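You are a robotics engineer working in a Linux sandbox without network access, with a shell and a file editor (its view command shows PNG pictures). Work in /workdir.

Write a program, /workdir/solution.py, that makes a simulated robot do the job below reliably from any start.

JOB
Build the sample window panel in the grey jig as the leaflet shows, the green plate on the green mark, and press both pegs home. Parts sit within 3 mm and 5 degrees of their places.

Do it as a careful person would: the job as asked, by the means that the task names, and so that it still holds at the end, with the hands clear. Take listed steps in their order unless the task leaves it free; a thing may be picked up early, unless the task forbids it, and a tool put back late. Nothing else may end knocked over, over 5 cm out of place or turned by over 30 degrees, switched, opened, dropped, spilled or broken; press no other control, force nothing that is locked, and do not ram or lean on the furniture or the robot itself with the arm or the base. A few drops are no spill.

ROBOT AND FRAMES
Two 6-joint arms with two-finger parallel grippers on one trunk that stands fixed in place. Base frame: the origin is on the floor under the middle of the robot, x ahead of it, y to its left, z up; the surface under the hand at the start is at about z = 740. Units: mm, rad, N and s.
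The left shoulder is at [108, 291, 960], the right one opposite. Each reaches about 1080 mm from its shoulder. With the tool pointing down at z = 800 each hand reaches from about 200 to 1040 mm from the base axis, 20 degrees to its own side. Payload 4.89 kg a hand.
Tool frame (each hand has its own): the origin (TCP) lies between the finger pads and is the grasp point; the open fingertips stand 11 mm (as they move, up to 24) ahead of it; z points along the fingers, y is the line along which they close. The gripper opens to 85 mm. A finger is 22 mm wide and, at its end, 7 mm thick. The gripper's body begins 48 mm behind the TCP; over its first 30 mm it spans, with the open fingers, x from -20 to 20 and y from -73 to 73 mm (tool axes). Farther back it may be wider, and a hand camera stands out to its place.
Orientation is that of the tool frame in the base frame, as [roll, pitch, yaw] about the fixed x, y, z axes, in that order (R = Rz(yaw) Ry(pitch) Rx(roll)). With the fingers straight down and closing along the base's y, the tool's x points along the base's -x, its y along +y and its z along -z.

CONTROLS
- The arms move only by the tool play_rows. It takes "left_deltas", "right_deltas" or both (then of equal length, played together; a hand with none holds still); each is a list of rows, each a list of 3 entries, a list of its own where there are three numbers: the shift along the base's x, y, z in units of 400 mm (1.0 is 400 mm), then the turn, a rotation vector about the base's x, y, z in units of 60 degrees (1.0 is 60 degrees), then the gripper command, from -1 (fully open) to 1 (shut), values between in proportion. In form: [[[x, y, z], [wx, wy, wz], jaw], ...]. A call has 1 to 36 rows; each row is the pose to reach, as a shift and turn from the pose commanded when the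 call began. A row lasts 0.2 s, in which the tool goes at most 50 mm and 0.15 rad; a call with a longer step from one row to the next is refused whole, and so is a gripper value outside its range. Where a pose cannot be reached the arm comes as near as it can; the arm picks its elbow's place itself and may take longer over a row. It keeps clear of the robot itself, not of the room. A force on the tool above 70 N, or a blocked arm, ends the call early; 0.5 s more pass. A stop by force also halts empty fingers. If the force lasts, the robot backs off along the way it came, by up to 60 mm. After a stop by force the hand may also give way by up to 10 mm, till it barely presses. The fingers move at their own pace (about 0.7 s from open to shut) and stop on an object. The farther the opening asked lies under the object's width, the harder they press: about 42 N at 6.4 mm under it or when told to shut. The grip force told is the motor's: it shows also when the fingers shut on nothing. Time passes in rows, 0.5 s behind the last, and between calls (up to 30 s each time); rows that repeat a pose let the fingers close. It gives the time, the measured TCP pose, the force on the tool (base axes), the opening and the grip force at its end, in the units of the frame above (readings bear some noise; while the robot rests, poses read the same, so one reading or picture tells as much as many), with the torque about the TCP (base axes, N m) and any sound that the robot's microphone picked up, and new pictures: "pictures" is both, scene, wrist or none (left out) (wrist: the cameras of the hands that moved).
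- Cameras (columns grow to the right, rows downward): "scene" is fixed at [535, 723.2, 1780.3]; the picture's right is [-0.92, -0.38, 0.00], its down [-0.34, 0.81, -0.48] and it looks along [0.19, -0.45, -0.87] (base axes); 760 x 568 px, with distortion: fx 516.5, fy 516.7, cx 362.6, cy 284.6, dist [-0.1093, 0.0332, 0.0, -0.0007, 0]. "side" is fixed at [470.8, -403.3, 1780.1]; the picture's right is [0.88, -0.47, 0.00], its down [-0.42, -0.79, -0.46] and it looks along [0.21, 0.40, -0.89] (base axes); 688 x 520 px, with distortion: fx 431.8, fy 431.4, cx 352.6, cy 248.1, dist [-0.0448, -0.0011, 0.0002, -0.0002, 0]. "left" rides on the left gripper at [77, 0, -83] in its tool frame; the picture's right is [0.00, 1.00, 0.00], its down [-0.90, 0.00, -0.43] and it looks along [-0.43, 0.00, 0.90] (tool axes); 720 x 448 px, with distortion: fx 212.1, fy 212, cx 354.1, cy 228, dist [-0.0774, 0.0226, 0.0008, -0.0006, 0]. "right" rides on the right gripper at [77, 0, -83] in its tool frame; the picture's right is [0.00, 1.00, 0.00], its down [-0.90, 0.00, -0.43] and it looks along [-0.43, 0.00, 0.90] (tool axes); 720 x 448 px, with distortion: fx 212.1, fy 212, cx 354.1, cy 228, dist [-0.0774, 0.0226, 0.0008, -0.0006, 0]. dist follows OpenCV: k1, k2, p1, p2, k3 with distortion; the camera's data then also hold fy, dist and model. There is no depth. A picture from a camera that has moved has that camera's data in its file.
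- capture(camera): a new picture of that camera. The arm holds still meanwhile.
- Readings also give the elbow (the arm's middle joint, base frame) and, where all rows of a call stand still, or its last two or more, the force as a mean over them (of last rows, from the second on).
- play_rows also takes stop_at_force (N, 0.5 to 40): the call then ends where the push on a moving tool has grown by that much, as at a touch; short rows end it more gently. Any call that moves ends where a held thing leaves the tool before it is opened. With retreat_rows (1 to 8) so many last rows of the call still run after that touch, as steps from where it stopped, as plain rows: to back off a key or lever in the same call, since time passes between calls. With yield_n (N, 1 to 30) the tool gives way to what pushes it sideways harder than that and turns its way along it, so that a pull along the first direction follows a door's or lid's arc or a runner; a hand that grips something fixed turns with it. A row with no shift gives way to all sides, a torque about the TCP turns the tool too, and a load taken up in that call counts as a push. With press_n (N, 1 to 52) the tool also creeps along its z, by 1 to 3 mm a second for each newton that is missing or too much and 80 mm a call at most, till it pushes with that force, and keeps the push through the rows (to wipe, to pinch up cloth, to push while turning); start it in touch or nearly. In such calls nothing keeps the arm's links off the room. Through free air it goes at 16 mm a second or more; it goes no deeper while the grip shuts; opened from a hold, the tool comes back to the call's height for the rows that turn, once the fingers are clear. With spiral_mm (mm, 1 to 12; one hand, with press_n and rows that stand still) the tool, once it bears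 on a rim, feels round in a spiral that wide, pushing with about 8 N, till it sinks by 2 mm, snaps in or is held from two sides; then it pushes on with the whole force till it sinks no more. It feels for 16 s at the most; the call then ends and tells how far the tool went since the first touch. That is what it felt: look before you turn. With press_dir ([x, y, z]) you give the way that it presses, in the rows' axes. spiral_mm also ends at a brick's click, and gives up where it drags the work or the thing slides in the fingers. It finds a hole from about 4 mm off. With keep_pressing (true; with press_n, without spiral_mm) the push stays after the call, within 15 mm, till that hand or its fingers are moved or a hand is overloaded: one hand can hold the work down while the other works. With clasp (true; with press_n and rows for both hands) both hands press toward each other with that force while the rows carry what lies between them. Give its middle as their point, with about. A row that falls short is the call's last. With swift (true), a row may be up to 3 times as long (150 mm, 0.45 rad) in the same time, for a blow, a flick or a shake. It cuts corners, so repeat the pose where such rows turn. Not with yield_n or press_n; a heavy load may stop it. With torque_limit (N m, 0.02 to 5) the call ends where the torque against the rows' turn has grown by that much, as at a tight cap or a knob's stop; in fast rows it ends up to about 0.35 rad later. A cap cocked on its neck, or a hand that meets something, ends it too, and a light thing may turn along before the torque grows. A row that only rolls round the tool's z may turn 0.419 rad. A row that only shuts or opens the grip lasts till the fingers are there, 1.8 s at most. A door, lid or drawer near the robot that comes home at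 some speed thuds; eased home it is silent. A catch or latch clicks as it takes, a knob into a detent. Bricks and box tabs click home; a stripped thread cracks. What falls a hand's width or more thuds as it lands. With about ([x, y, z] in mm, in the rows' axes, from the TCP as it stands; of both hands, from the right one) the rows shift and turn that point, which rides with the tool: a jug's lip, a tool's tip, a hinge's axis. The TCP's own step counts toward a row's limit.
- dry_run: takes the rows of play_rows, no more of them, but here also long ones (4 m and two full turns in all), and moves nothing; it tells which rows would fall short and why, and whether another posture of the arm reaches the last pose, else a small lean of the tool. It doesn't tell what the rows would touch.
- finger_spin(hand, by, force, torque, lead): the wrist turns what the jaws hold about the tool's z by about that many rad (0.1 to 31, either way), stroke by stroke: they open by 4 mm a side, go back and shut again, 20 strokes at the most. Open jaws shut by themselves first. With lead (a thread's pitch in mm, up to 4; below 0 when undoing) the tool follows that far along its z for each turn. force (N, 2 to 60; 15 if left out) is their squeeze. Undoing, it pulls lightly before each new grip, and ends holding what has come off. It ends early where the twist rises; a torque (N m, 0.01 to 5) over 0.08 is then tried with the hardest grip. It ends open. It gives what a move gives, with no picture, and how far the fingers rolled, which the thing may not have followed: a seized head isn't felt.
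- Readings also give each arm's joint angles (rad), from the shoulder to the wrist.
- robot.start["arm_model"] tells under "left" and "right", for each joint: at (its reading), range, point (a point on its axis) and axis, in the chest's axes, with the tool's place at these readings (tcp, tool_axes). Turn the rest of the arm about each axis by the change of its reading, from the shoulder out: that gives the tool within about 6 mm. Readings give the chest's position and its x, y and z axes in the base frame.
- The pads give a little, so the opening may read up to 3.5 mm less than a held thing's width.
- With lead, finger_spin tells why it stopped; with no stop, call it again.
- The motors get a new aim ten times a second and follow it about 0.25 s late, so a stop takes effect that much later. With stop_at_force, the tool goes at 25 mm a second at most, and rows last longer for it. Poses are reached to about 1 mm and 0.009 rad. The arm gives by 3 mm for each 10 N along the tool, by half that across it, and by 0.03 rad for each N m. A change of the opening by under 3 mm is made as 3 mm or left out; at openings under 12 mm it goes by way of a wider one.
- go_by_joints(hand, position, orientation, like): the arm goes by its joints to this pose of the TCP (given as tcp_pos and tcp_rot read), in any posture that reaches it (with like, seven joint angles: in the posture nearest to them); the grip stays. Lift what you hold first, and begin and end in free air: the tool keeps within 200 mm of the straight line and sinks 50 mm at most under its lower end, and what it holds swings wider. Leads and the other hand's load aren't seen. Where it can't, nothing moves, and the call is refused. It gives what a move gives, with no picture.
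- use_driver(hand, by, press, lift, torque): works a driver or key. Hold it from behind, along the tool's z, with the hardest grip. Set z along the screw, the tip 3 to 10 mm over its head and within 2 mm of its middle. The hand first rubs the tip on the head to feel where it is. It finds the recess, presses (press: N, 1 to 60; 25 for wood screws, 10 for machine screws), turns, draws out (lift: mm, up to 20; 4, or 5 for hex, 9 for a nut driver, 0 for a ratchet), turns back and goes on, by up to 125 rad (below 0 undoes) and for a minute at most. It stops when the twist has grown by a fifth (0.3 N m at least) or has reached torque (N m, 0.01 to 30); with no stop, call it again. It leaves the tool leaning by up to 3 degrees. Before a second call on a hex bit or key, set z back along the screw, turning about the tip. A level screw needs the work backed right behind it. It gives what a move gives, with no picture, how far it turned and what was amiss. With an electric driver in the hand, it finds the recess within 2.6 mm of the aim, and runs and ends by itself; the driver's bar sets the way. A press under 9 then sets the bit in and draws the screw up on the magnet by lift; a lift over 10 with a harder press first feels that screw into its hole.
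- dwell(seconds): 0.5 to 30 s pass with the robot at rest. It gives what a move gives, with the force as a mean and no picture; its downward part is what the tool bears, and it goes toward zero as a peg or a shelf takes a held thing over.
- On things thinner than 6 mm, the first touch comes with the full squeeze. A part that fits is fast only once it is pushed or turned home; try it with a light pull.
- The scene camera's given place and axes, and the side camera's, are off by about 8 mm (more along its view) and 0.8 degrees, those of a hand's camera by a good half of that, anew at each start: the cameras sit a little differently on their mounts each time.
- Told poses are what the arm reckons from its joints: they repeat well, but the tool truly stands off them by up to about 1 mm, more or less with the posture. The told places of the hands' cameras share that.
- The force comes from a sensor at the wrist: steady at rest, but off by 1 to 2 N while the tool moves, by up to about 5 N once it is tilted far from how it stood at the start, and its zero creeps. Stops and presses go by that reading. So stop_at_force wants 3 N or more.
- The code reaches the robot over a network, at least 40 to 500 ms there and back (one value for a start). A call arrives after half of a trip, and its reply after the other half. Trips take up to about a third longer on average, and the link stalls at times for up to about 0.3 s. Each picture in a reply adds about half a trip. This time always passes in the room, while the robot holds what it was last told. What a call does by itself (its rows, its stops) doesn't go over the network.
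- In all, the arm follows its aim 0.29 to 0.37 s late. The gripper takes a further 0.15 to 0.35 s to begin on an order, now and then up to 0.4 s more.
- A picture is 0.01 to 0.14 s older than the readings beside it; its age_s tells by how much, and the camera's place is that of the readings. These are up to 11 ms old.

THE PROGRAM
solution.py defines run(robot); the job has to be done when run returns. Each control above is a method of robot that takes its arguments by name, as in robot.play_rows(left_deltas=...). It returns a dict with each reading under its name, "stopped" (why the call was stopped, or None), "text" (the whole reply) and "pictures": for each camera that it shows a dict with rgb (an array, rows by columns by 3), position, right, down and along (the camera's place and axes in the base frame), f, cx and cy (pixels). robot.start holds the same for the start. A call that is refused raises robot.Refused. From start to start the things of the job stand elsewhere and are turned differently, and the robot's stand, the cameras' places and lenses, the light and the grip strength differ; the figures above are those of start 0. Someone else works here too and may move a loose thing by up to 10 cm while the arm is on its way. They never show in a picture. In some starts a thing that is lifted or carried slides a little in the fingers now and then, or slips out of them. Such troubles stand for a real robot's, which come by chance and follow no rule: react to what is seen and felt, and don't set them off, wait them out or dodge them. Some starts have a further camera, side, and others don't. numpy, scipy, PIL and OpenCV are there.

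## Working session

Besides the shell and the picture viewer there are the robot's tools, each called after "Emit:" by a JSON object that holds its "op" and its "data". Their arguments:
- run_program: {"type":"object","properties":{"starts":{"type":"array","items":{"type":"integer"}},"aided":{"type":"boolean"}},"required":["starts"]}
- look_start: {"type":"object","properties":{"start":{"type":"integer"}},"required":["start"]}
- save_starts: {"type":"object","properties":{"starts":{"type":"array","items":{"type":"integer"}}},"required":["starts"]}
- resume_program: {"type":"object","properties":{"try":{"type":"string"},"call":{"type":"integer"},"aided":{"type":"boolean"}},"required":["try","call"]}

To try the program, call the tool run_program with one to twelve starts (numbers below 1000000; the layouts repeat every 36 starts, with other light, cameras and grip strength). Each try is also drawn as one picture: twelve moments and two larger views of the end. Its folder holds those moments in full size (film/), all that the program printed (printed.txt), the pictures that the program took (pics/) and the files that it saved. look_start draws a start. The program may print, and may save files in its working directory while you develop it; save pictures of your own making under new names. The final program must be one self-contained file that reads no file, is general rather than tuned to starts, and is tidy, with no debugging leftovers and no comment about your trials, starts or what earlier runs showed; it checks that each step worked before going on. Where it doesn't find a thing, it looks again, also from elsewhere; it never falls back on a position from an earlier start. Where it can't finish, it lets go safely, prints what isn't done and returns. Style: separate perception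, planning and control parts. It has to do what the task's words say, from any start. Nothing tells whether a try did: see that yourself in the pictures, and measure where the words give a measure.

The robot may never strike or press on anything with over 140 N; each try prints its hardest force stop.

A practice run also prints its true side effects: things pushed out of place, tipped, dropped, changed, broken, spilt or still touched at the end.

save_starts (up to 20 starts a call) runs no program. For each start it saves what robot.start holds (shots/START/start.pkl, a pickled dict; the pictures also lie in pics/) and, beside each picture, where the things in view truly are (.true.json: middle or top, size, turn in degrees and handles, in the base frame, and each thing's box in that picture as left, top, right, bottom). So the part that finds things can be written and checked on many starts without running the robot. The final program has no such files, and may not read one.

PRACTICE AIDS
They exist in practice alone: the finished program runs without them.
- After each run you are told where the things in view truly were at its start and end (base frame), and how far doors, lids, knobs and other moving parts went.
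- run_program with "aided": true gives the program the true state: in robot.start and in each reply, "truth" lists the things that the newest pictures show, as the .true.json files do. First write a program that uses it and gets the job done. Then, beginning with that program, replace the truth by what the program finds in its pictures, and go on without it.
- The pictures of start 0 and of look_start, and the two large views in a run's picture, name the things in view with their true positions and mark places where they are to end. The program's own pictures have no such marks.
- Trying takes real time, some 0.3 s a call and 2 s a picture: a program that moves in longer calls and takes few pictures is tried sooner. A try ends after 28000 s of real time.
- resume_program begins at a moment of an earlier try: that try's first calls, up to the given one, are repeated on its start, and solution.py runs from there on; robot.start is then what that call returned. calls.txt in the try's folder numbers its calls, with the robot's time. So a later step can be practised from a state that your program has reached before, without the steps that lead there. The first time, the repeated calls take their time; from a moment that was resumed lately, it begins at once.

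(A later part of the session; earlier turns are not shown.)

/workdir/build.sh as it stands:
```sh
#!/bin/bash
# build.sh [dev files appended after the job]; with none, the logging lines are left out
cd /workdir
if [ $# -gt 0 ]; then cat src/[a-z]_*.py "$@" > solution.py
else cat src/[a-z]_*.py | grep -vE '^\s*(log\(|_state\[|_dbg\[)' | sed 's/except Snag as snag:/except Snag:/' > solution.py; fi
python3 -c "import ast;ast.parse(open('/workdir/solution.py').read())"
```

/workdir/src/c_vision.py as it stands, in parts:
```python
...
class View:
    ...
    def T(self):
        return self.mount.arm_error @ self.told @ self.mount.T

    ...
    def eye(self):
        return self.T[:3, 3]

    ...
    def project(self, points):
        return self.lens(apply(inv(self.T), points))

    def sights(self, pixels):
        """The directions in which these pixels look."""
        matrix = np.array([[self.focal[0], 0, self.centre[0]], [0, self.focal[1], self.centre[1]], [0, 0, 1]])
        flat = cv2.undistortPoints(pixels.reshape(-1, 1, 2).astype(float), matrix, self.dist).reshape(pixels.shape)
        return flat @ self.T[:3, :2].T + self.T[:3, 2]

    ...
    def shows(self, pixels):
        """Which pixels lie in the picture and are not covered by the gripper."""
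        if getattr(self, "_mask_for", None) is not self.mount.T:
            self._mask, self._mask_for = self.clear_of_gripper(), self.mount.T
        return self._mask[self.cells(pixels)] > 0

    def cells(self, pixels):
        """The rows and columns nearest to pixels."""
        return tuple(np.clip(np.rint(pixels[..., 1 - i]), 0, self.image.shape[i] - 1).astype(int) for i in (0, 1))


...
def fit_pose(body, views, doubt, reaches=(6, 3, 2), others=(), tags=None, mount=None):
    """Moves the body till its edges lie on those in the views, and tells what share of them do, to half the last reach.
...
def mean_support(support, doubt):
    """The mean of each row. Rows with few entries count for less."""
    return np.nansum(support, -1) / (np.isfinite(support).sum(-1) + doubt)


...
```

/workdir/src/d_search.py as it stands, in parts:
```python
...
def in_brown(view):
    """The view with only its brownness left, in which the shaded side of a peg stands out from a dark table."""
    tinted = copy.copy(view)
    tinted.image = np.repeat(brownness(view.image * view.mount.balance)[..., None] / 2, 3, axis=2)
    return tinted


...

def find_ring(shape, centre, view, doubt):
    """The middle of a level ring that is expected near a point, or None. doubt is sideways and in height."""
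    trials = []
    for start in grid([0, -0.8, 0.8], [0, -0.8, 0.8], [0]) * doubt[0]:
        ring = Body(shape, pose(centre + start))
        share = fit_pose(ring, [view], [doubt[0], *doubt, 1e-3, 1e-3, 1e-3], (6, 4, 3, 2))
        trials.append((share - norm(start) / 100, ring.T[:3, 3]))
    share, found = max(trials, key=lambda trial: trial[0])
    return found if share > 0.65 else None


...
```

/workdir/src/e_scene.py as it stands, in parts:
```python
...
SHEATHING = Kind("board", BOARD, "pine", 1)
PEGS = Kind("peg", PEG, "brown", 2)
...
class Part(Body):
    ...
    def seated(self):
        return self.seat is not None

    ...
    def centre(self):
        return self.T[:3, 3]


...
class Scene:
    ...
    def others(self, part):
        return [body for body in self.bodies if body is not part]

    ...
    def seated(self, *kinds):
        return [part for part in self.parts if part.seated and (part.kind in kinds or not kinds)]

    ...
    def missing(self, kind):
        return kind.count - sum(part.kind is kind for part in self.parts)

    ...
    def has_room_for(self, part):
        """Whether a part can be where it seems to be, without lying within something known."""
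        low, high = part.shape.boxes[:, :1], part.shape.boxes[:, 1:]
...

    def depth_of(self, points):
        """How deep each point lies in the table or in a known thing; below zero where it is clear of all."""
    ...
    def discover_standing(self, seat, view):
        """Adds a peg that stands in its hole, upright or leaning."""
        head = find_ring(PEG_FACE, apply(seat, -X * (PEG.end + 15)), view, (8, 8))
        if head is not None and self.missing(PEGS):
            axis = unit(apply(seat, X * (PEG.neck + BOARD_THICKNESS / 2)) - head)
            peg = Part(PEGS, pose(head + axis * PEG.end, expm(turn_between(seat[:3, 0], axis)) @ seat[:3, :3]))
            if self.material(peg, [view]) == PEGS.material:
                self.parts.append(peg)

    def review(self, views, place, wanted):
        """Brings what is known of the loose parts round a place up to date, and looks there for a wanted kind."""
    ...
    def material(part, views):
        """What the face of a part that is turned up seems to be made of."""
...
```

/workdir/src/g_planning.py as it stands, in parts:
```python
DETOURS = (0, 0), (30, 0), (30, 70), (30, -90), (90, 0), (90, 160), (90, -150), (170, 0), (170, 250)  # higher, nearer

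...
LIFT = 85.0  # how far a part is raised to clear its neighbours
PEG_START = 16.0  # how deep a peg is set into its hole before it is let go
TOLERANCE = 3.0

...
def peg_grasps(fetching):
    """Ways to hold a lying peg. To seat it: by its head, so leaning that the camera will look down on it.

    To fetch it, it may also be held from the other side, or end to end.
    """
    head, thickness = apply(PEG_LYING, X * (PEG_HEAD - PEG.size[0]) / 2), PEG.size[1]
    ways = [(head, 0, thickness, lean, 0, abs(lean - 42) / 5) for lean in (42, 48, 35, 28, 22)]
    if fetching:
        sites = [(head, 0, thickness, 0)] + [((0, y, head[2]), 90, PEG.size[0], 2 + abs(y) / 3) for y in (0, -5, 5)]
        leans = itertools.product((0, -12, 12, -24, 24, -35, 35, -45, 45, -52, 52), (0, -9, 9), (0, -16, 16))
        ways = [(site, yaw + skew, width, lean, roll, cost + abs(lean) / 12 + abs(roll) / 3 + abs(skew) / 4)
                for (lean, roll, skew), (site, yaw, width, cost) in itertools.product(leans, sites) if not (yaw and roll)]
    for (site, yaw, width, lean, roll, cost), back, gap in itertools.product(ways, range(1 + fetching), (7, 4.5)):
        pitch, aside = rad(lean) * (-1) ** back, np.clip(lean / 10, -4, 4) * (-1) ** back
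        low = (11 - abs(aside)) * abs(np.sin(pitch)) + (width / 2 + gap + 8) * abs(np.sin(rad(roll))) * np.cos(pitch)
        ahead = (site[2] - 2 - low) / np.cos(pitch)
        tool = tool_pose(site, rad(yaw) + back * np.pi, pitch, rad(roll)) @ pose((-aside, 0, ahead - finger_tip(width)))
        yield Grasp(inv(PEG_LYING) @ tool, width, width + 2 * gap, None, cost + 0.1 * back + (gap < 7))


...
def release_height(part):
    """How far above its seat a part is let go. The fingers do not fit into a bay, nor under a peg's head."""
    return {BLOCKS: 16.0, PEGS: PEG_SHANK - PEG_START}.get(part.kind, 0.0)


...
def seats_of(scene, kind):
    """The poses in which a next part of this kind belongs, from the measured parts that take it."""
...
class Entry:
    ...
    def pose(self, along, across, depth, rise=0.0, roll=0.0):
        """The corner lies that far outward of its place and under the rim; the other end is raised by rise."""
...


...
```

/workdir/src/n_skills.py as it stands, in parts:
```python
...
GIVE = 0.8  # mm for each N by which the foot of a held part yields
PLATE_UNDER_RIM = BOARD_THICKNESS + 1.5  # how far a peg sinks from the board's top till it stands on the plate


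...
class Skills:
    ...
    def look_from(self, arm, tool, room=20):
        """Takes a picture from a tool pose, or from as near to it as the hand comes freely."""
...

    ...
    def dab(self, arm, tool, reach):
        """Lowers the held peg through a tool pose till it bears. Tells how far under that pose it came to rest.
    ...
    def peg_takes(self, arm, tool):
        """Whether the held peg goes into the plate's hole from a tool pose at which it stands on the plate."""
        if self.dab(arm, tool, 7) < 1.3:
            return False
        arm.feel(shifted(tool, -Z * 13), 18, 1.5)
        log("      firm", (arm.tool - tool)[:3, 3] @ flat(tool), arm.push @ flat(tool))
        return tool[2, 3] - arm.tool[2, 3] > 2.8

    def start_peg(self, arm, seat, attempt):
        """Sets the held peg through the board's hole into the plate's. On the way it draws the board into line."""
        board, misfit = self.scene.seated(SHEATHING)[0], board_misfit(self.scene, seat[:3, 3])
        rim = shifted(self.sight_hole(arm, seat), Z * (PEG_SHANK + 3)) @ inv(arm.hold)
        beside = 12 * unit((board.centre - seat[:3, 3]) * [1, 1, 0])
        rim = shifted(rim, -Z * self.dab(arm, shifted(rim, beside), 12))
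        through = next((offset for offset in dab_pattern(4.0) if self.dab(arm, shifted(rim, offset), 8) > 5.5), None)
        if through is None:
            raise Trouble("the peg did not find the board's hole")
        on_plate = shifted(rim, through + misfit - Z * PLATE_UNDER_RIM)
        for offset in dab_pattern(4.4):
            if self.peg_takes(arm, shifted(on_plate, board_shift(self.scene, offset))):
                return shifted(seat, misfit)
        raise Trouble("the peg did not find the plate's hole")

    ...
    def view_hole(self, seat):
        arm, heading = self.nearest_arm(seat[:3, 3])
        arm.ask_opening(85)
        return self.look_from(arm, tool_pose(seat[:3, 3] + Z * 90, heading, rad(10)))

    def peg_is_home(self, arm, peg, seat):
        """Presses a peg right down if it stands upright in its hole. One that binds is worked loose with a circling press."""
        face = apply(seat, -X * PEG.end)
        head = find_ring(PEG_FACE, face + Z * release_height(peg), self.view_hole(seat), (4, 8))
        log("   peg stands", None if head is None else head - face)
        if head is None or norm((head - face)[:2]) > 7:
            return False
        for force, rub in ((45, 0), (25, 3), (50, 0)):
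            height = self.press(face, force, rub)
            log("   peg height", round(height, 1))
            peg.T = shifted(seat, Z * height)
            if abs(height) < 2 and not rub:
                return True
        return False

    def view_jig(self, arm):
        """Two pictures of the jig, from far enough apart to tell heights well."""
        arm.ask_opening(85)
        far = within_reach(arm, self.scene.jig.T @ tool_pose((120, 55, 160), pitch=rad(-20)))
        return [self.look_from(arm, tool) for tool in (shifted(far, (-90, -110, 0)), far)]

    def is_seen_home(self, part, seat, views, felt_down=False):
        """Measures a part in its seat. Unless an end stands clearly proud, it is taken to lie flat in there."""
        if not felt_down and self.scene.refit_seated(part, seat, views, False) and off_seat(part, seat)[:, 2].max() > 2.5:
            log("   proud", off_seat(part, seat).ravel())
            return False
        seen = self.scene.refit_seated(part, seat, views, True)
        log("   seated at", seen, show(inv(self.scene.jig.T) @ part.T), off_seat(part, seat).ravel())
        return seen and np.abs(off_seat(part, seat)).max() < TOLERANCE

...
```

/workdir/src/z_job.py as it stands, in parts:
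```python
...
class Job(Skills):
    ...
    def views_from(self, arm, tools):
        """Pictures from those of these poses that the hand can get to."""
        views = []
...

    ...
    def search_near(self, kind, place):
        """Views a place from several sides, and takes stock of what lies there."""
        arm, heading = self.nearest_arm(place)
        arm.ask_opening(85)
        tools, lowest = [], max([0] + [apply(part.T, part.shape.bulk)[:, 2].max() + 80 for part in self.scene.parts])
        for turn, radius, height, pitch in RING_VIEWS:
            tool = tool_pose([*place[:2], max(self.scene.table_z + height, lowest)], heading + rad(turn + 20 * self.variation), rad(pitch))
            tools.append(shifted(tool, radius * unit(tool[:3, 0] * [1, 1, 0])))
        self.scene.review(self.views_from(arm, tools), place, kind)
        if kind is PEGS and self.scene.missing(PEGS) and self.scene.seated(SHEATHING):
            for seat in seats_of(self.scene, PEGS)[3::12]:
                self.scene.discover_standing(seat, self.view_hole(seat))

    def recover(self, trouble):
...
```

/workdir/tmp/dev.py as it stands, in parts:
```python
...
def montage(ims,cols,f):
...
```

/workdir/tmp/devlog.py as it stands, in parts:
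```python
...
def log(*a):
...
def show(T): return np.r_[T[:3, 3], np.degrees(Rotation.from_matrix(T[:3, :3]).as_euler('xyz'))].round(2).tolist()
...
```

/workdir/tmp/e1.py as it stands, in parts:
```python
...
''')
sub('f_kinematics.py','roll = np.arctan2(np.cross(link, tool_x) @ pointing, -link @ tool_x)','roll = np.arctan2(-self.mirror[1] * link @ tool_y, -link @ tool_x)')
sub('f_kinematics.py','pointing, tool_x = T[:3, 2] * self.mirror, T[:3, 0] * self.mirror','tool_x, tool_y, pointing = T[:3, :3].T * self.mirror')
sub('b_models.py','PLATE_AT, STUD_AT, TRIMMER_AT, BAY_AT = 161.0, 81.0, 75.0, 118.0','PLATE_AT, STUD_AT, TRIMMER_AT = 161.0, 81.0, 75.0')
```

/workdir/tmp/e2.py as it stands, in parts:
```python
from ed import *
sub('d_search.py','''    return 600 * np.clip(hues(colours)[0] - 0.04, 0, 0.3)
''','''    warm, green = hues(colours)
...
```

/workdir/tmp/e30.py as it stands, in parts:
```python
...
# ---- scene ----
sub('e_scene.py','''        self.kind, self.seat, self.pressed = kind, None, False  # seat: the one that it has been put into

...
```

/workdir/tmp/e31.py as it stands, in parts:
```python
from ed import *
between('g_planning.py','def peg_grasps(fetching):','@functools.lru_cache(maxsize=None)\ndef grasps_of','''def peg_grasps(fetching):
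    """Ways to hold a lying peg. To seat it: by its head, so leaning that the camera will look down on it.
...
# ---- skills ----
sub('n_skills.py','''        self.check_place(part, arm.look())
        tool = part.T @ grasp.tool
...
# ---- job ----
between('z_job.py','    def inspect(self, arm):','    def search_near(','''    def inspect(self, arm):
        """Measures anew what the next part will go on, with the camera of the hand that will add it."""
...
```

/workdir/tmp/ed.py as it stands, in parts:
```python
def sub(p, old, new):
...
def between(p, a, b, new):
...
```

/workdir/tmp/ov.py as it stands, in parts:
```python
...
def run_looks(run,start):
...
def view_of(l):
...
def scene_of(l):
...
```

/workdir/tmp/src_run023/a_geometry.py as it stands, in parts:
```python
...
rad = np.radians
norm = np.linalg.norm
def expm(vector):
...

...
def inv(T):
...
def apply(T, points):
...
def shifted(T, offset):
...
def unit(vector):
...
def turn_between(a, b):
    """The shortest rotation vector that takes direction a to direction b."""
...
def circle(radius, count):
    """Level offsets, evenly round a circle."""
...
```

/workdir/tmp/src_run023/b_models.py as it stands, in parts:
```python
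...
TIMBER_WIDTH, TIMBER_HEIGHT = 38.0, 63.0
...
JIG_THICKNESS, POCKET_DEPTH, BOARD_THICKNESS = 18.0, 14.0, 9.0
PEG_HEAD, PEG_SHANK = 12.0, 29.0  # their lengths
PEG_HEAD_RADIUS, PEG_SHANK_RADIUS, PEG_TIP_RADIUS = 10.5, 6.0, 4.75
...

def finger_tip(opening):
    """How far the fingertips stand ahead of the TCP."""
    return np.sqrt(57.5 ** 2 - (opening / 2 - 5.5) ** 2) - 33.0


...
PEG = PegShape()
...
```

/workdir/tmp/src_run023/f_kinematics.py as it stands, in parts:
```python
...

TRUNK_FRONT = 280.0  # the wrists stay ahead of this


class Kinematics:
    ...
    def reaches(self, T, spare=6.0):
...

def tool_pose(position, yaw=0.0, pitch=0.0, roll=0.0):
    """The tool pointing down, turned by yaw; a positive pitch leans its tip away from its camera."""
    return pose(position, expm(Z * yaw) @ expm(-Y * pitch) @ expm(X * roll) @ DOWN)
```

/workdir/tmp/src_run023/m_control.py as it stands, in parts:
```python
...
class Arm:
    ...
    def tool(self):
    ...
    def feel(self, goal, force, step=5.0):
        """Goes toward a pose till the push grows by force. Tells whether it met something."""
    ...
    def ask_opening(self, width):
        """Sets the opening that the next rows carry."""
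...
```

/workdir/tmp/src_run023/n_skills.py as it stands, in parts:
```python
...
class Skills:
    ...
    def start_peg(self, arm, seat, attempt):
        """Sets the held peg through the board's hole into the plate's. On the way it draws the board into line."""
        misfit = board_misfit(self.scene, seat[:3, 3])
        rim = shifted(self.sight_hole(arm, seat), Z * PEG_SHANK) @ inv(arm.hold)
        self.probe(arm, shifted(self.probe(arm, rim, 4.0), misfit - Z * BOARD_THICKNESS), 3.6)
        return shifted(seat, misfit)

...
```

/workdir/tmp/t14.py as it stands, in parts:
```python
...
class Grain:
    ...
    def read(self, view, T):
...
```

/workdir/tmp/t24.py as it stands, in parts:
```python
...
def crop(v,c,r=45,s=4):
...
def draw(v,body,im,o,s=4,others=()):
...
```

```bash
cd /workdir/tmp && cat > e32.py <<'EOF'
from ed import *
sub('b_models.py','''def finger_tip(opening):''','''def peg_pose(centre, axis):
    """A peg's pose, with its z axis upward as far as can be, or toward the robot if it stands."""
    side = unit(np.cross(Z if abs(axis[2]) < 0.9 else -X, axis))
    return pose(centre, np.array([axis, side, np.cross(axis, side)]).T)


def finger_tip(opening):''')
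sub('g_planning.py','''DETOURS = ''','''def aimed_at(point, distance, yaw=0.0, pitch=0.0):
    """The tool pose from which the hand's camera sees a point that far away, in the free half of its picture."""
    return tool_pose(point, yaw, pitch) @ pose(-CAMERA_AT - Z * distance)


DETOURS = ''')
sub('f_kinematics.py','''TRUNK_FRONT = 280.0  # the wrists stay ahead of this
''','''TRUNK_FRONT = 280.0  # the wrists stay ahead of this
CAMERA_AT = np.array([77.0, 0.0, -83.0])  # in the tool frame
''') if 'def tool_pose' not in open('/workdir/src/f_kinematics.py').read() or True else None
sub('g_planning.py','for lean in (42, 48, 35, 28, 22)]','for lean in (42, 48, 35)]')
sub('g_planning.py','PEG_START = 16.0  # how deep a peg is set into its hole before it is let go\n','PEG_PROUD = 11.0  # how far a peg stands out of its hole till it is pressed\n')
sub('g_planning.py','PEGS: PEG_SHANK - PEG_START}','PEGS: PEG_PROUD + 2}')
sub('n_skills.py',"PLATE_UNDER_RIM = BOARD_THICKNESS + 1.5  # how far a peg sinks from the board's top till it stands on the plate\n",'')
sub('n_skills.py','Z * PLATE_UNDER_RIM','Z * BOARD_THICKNESS')
sub('n_skills.py','''        if self.dab(arm, tool, 7) < 1.3:
            return False
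        arm.feel(shifted(tool, -Z * 13), 18, 1.5)''','''        if self.dab(arm, tool, 8) < 1.8:
            return False
        arm.feel(shifted(tool, -Z * 14), 18, 1.5)''')
sub('n_skills.py','return tool[2, 3] - arm.tool[2, 3] > 2.8','return tool[2, 3] - arm.tool[2, 3] > 5')
sub('n_skills.py','shifted(rim, offset), 8) > 5.5), None)','shifted(rim, offset), 7) > 5), None)')
sub('n_skills.py','''        return self.look_from(arm, tool_pose(seat[:3, 3] + Z * 90, heading, rad(10)))''','''        return self.look_from(arm, aimed_at(seat[:3, 3], 185, heading))''')
sub('n_skills.py','face + Z * release_height(peg), self.view_hole(seat), (4, 8))','face + Z * PEG_PROUD, self.view_hole(seat), (4, 8))')
between('n_skills.py','    def view_jig(self, arm):','    def is_seen_home(','''    def view_jig(self, arm):
        """Two pictures of the frame, from far enough apart to tell heights well."""
        near, far = (apply(self.scene.jig.T, (0, y, TIMBER_HEIGHT)) for y in (-50, 50))
        pitch = next((p for p in rad([-15, -5, 5]) if arm.kinematics.reaches(aimed_at(far, 220, 0, p), 10)), rad(15))
        arm.ask_opening(85)
        return [self.look_from(arm, tool) for tool in (aimed_at(near, 220, 0, pitch + rad(25)), aimed_at(far, 220, 0, pitch))]

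''')
sub('d_search.py','''def find_ring(''','''def brown_balls(views, heights, radius, most):
    """The middles of brown things, about as thick as a ball of this radius, on which the views agree best."""
    insides = [cv2.distanceTransform(np.uint8(in_brown(view).image[..., 0] > 30), cv2.DIST_L2, 5) for view in views]
    peaks = [np.argwhere((inside > 3) & (inside == cv2.dilate(inside, np.ones((9, 9)))))[:, ::-1] for inside in insides]
    points = [view.eye + sight * (heights[:, None] - view.eye[2]) / sight[2]
              for view, pixels in zip(views, peaks) if len(pixels) for sight in view.sights(pixels) if sight[2] < -0.3]
    points, agreement = np.reshape(points, (-1, 3)), []
    for view, inside in zip(views, insides):
        pixels = view.project(points)
        thickness = inside[view.cells(pixels)] * apply(inv(view.T), points)[:, 2] / view.focal[0]
        agreement.append(np.where(view.shows(pixels), np.clip(1 - 1.5 * abs(thickness / radius - 1), 0, 1), np.nan))
    scores, found = mean_support(np.transpose(agreement), 1), []
    while len(found) < most and scores.max(initial=0) > 0.25:
        found.append(points[scores.argmax()])
        scores[norm(points - found[-1], axis=1) < 2 * radius] = 0
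    return found


def find_ring(''')
sub('e_scene.py','''            peg = Part(PEGS, pose(head + axis * PEG.end, expm(turn_between(seat[:3, 0], axis)) @ seat[:3, :3]))
            if self.material(peg, [view]) == PEGS.material:
                self.parts.append(peg)
''','''            peg = Part(PEGS, peg_pose(head + axis * PEG.end, axis))
            if self.material(peg, [view]) == PEGS.material:
                self.parts.append(peg)

    def discover_fallen_peg(self, views):
        """Adds a peg that may lean or stand any way up. Its head gives the lead."""
        axes = [Z, -Z] + [unit(offset + Z * rise) for offset in circle(1, 8) for rise in (-0.2, 0.7)]
        tinted, trials = [in_brown(view) for view in views], []
        for head in brown_balls(views, self.table_z + np.arange(5, 130, 2.0), PEG_HEAD_RADIUS - 1.5, 8):
            for axis in axes if self.depth_of(head[None])[0] < -3 else []:
                peg = Part(PEGS, peg_pose(head + axis * (PEG.end - PEG_HEAD / 2), axis))
                if self.has_room_for(peg):
                    share = fit_pose(peg, tinted, [5, 5, 5, 0.5, 0.5, 0.5], (8, 5, 3, 3), self.bodies)
                    trials.append((share * self.has_room_for(peg), peg))
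        share, peg = max(trials, key=lambda trial: trial[0], default=(0, None))
        log("   fallen peg", len(trials), np.sort([t[0] for t in trials])[::-1][:6].round(2).tolist(), peg and show(peg.T))
        if share > 0.65:
            peg.T = peg_pose(peg.centre, peg.T[:3, 0])
            self.parts.append(peg)
''')
sub('z_job.py','''        self.scene.review(self.views_from(arm, tools), place, kind)
        if kind is PEGS and self.scene.missing(PEGS) and self.scene.seated(SHEATHING):
            for seat in seats_of(self.scene, PEGS)[3::12]:
                self.scene.discover_standing(seat, self.view_hole(seat))
''','''        views = self.views_from(arm, tools)
        self.scene.review(views, place, kind)
        if kind is PEGS and self.scene.missing(PEGS):
            for seat in seats_of(self.scene, PEGS)[::12]:
                self.scene.discover_standing(seat, self.view_hole(seat))
            if self.scene.missing(PEGS):
                self.scene.discover_fallen_peg(views)
''')
EOF
python3 e32.py; grep -n "def tool_pose" ../src/*.py; cat > t31.py <<'EOF'
"""general peg finder on ring views: RUN START FIRSTCALL ..."""
__name__='x'; exec(open('t24.py').read())
sys.argv.append('-v'); ims=[]
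for a in [x for x in sys.argv[1:] if '/' in x]:
    run,s,c=a.split('/'); L=[l for l in run_looks(run,s) if l['call']>=int(c)][:6]; V=[view_of(l) for l in L]; sc=scene_of(L[0])
    place=(V[0].mount.arm_error@V[0].told_tool)[:3,3]
    sc.parts=[p for p in sc.parts if not(p.kind is PEGS and not p.seated and norm(p.centre[:2]-place[:2])<120)]
    n=len(sc.parts); t=time.time(); print(a,[l['call'] for l in L],place[:2].round()); sc.discover_fallen_peg(V); print('   %.0fs'%(time.time()-t))
    for p in sc.parts[n:]:
        for v in V:
            im,o=crop(v,p.centre,35,3); draw(in_brown(v),p,im,o,3,sc.others(p)); ims.append(im)
if ims: montage(ims,6,'a.png')
EOF
for s in 35 34 22 24; do grep -E "TROUBLE|HARNESS" ../runs/023_start$s/log.txt | awk '/peg/ || /HARNESS/' | cut -c1-90 | head -9; echo; done
```

```text
../src/f_kinematics.py:72:def tool_pose(position, yaw=0.0, pitch=0.0, roll=0.0):
[271] HARNESS DROP 2 7 [782.63, 151.05, 875.39, -0.09, -0.52, 23.41]
[501] HARNESS DROP 2 12 [726.93, 247.76, 900.57, 29.9, 84.16, 31.35]
[501] TROUBLE the peg has been dropped
[534] TROUBLE a peg was not found
[625] TROUBLE the peg did not find its hole
[636] TROUBLE the peg is not where it was
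[656] TROUBLE the peg is not where it was
[674] TROUBLE the peg is not where it was
[694] TROUBLE the peg is not where it was

[380] TROUBLE the peg is not where it was
[397] TROUBLE the peg is not where it was
[539] TROUBLE the peg did not find its hole
[610] TROUBLE the peg did not find its hole
[621] TROUBLE the peg is not where it was
[640] TROUBLE the peg is not where it was
[657] TROUBLE the peg is not where it was
[674] TROUBLE the peg is not where it was
[693] TROUBLE the peg is not where it was

[405] HARNESS DROP 2 3 [786.32, 536.45, 864.56, 0.06, 9.74, -38.28]
[405] TROUBLE the peg has been dropped
[471] TROUBLE the peg did not find its hole
[473] TROUBLE the peg has slipped out of the fingers
[517] TROUBLE no hand can take the peg
[547] HARNESS DROP 2 12 [642.6, 172.78, 864.09, 0.21, 10.2, -148.17]
[547] TROUBLE the peg has been dropped
[563] TROUBLE the peg is not where it was
[579] TROUBLE the peg is not where it was

[423] HARNESS DROP 2 1 [701.36, -123.88, 872.64, -0.09, 0.11, 22.24]
[711] TROUBLE the peg did not find its hole
[794] TROUBLE the peg did not find its hole
```

```bash
cd /workdir; ./build.sh tmp/devlog.py; python3 tmp/lint.py; wc -l src/*.py solution.py; cat tmp/t31.py
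```

```text
undefined {}
unknown attrs {'arm': 1823, 'goal': 1829, 'final': 2085, 'face': 1345, 'width': 1370, 'grasp': 1788, 'cost': 2320, 'SIDEWAYS': 587, '_replace': 2102, 'GRAIN_STEPS': 597, 'start': 1382}
unused []
long lines 12 lines 2371
   130 src/a_geometry.py
   209 src/b_models.py
   301 src/c_vision.py
   231 src/d_search.py
   272 src/e_scene.py
    76 src/f_kinematics.py
   363 src/g_planning.py
   130 src/m_control.py
   390 src/n_skills.py
   200 src/z_job.py
  2371 solution.py
  4673 total
"""general peg finder on ring views: RUN START FIRSTCALL ..."""
__name__='x'; exec(open('t24.py').read())
sys.argv.append('-v'); ims=[]
for a in [x for x in sys.argv[1:] if '/' in x]:
    run,s,c=a.split('/'); L=[l for l in run_looks(run,s) if l['call']>=int(c)][:6]; V=[view_of(l) for l in L]; sc=scene_of(L[0])
    place=(V[0].mount.arm_error@V[0].told_tool)[:3,3]
    sc.parts=[p for p in sc.parts if not(p.kind is PEGS and not p.seated and norm(p.centre[:2]-place[:2])<120)]
    n=len(sc.parts); t=time.time(); print(a,[l['call'] for l in L],place[:2].round()); sc.discover_fallen_peg(V); print('   %.0fs'%(time.time()-t))
    for p in sc.parts[n:]:
        for v in V:
            im,o=crop(v,p.centre,35,3); draw(in_brown(v),p,im,o,3,sc.others(p)); ims.append(im)
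if ims: montage(ims,6,'a.png')
```

```bash
cd /workdir; cat src/z_job.py
```

```text
# ======================================================================================
# The job
# ======================================================================================

FLOOR_GUESS = 740.0 + JIG_THICKNESS
# Tool poses as x, y, z, yaw, pitch, roll (mm, degrees): in the base frame, then from the jig's middle.
JIG_SEARCH = [(660, 90, 1030, 0, 12, 0), (700, 200, 1050, -90, 10, 0), (560, -60, 1080, 20, 15, 0)]
JIG_VIEWS = [(-20, 0, 200, 0, -20, 0), (20, 0, 230, 90, 0, 0), (170, 100, 260, 0, 0, -12), (20, 10, 230, -90, 0, 0)]
BENCH_VIEWS = {
    "left": [(-60, 370, 320, -90, 0, 0), (230, 400, 290, -90, 0, 12), (200, 400, 290, 0, 10, 0), (-90, 450, 320, 0, 0, 0)],
    "right": [(0, -470, 300, 90, 0, 0), (140, -520, 280, 0, 5, 0), (-80, -420, 300, 0, 0, 0)],
}
# Views round a place: turn, distance, height over the table, pitch.
RING_VIEWS = [(0, 0, 320, 0)] + [(turn, 130, 215, 12) for turn in (-140, -75, 0, 75, 140)]
MOST_SETBACKS, MOST_ACTIONS = 14, 70
STEPS = [(SOLE, HEAD), (STUDS,), (TRIMMERS,), (BLOCKS,), (SHEATHING,), (PEGS,)]


def listed_pose(entry, origin=np.eye(4)):
    return origin @ tool_pose(entry[:3], *rad(entry[3:]))


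def mirrored(entry):
    x, y, z, yaw, pitch, roll = entry
    return x, -y, z, -yaw, pitch, -roll


class Job(Skills):
    def __init__(self, robot):
        super().__init__(robot)
        self.setbacks, self.frame_checked = 0, True

    @property
    def variation(self):
        """-1, 0 or 1, changing with each setback, so that a search is not repeated from the very same places."""
        return (self.setbacks + 1) % 3 - 1

    def survey(self):
        """Finds the jig, fits both hand cameras to it, and finds the parts."""
        views, jig = [], None
        for entry in JIG_SEARCH:
            views.append(self.look_from(self.left, listed_pose(entry)))
            jig = find_jig(views[-1:], FLOOR_GUESS) or find_jig(views, FLOOR_GUESS)
            if jig:
                break
        else:
            raise Trouble("the jig was not found")
        jig.T = flat_pose(*jig.T[:3, 3], yaw_of(jig.T))
        self.scene = Scene(jig)
        for arm in self.arms:
            entries = JIG_VIEWS if arm is self.left else [mirrored(entry) for entry in JIG_VIEWS]
            own = [self.look_from(arm, listed_pose(entry, jig.T)) for entry in entries]
            seen = jig if arm is self.left else Body(JIG, jig.T)
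            if calibrate(arm.mount, own, seen) < 0.6:
                raise Trouble(f"the {arm.side} camera could not be fitted to the jig")
            arm.set_error(jig.T @ inv(seen.T))
            views += own + [self.look_from(arm, listed_pose(entry, jig.T)) for entry in BENCH_VIEWS[arm.side]]
        for kind in (SHEATHING, STUDS, SOLE, HEAD, TRIMMERS, BLOCKS, PEG_STAND):
            self.scene.discover(kind, views)
        for part in self.scene.parts:
            self.scene.refit(part, nearest_views(views, part), 4)

    def find_missing(self, kinds):
        """Looks over the bench anew while parts of these kinds are not known."""
        views, origin = [], shifted(self.scene.jig.T, self.variation * np.array([60, 90, 0]))
        for arm in self.arms:
            if any(self.scene.missing(kind) for kind in kinds):
                arm.ask_opening(85)
                views += self.views_from(arm, [listed_pose(entry, origin) for entry in BENCH_VIEWS[arm.side]])
                for kind in kinds:
                    self.scene.discover(kind, views)
        for kind in kinds:
            if self.scene.missing(kind):
                raise Trouble(f"a {kind.name} was not found")

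    def views_from(self, arm, tools):
        """Pictures from those of these poses that the hand can get to."""
        views = []
        for tool in tools:
            with contextlib.suppress(NoWay):
                views.append(self.look_from(arm, tool))
        return views

    def inspect(self, arm):
        """Measures anew what the next part will go on, with the camera of the hand that will add it."""
        views = self.view_jig(arm)
        for part in self.scene.seated(SHEATHING) or self.scene.seated(SOLE, HEAD, STUDS, TRIMMERS):
            if not self.is_seen_home(part, part.seat, views, part.kind is SHEATHING) and not self.scene.seated(PEGS):
                self.confirm(arm, part, part.seat)
        self.frame_checked = True

    def search_near(self, kind, place):
        """Views a place from several sides, and takes stock of what lies there."""
        arm, heading = self.nearest_arm(place)
        arm.ask_opening(85)
        tools, lowest = [], max([0] + [apply(part.T, part.shape.bulk)[:, 2].max() + 80 for part in self.scene.parts])
        for turn, radius, height, pitch in RING_VIEWS:
            tool = tool_pose([*place[:2], max(self.scene.table_z + height, lowest)], heading + rad(turn + 20 * self.variation), rad(pitch))
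            tools.append(shifted(tool, radius * unit(tool[:3, 0] * [1, 1, 0])))
        views = self.views_from(arm, tools)
        self.scene.review(views, place, kind)
        if kind is PEGS and self.scene.missing(PEGS):
            for seat in seats_of(self.scene, PEGS)[::12]:
                self.scene.discover_standing(seat, self.view_hole(seat))
            if self.scene.missing(PEGS):
                self.scene.discover_fallen_peg(views)

    def recover(self, trouble):
        """Frees the hands after a step that failed, and finds out where the part that it was about has got to."""
        part = self.part
        self.frame_checked = False
        if isinstance(trouble, Dropped):
            self.scene.parts.remove(part)
        self.back_off()
        if any(arm.held for arm in self.arms):
            self.put_aside()
        elif part:
            self.search_near(part.kind, part.centre)
            for found in self.scene.loose(part.kind) if part.kind in self.step else []:
                seat = seat_taken(self.scene, found, not isinstance(trouble, NotHome))
                if seat is not None:
                    self.confirm(self.nearest_arm(found.centre)[0], found, seat)

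    @property
    def step(self):
        """The kinds of the first step that is not done."""
        return next((kinds for kinds in STEPS if len(self.scene.seated(*kinds)) < sum(kind.count for kind in kinds)), ())

    def plan_seating(self, part):
        return plan_move(self.scene, self.arms, part, seats_of(self.scene, part.kind))

    def plan_clearing(self, part):
        return plan_aside(self.scene, self.arms, part)

    def move_next(self, parts):
        """Brings one of these parts nearer to its seat, first any that has fallen. If none can be taken, makes room."""
        strays = [part for part in parts if self.scene.is_stray(part)]
        move = min(filter(None, map(self.plan_seating, strays or parts)), key=lambda move: move.cost, default=None)
        if move:
            if move.final and not strays and (move.part.kind in (SHEATHING, PEGS) or not self.frame_checked):
                self.inspect(move.arm)
            return self.transfer(move, self.plan_seating)
        self.part = (strays or parts)[0]
        for other in self.scene.neighbours(self.part):
            move = self.plan_clearing(other)
            if move:
                return self.transfer(move, self.plan_clearing)
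        self.scene.failed_picks.clear()
        raise Trouble(f"no hand can take the {self.part.kind.name}")

    def advance(self):
        """Does the next thing that the job needs."""
        if any(self.scene.missing(kind) for kind in self.step):
            self.find_missing(self.step)
        else:
            self.move_next(self.scene.loose(*self.step))

    def build(self):
        self.survey()
        pending = None
        for _ in range(MOST_ACTIONS):
            try:
                if pending:
                    self.recover(pending)
                elif self.step:
                    self.advance()
                else:
                    return
                pending = None
            except Trouble as trouble:
                log("TROUBLE", trouble)
                pending, self.setbacks = trouble, self.setbacks + 1
                if self.setbacks > MOST_SETBACKS:
                    raise

    def withdraw(self):
        """Leaves the hands empty and clear of the work."""
        with contextlib.suppress(Trouble):
            self.back_off()
            if any(arm.held for arm in self.arms):
                self.put_aside()
        for arm in self.arms:
            with contextlib.suppress(Trouble):
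                self.park(arm)

    def undone(self):
        done = [part.kind for part in self.scene.seated()] if self.scene else []
        return [f"{kind.count - done.count(kind)} x {kind.name}" for kinds in STEPS for kind in kinds if done.count(kind) < kind.count]


def run(robot):
    job = Job(robot)
    try:
        job.build()
    except Trouble as trouble:
        print("Stopped:", trouble)
    finally:
        if job.scene:
            job.withdraw()
        print("Not in place: " + ", ".join(job.undone()) if job.undone() else "The panel is built.")
```

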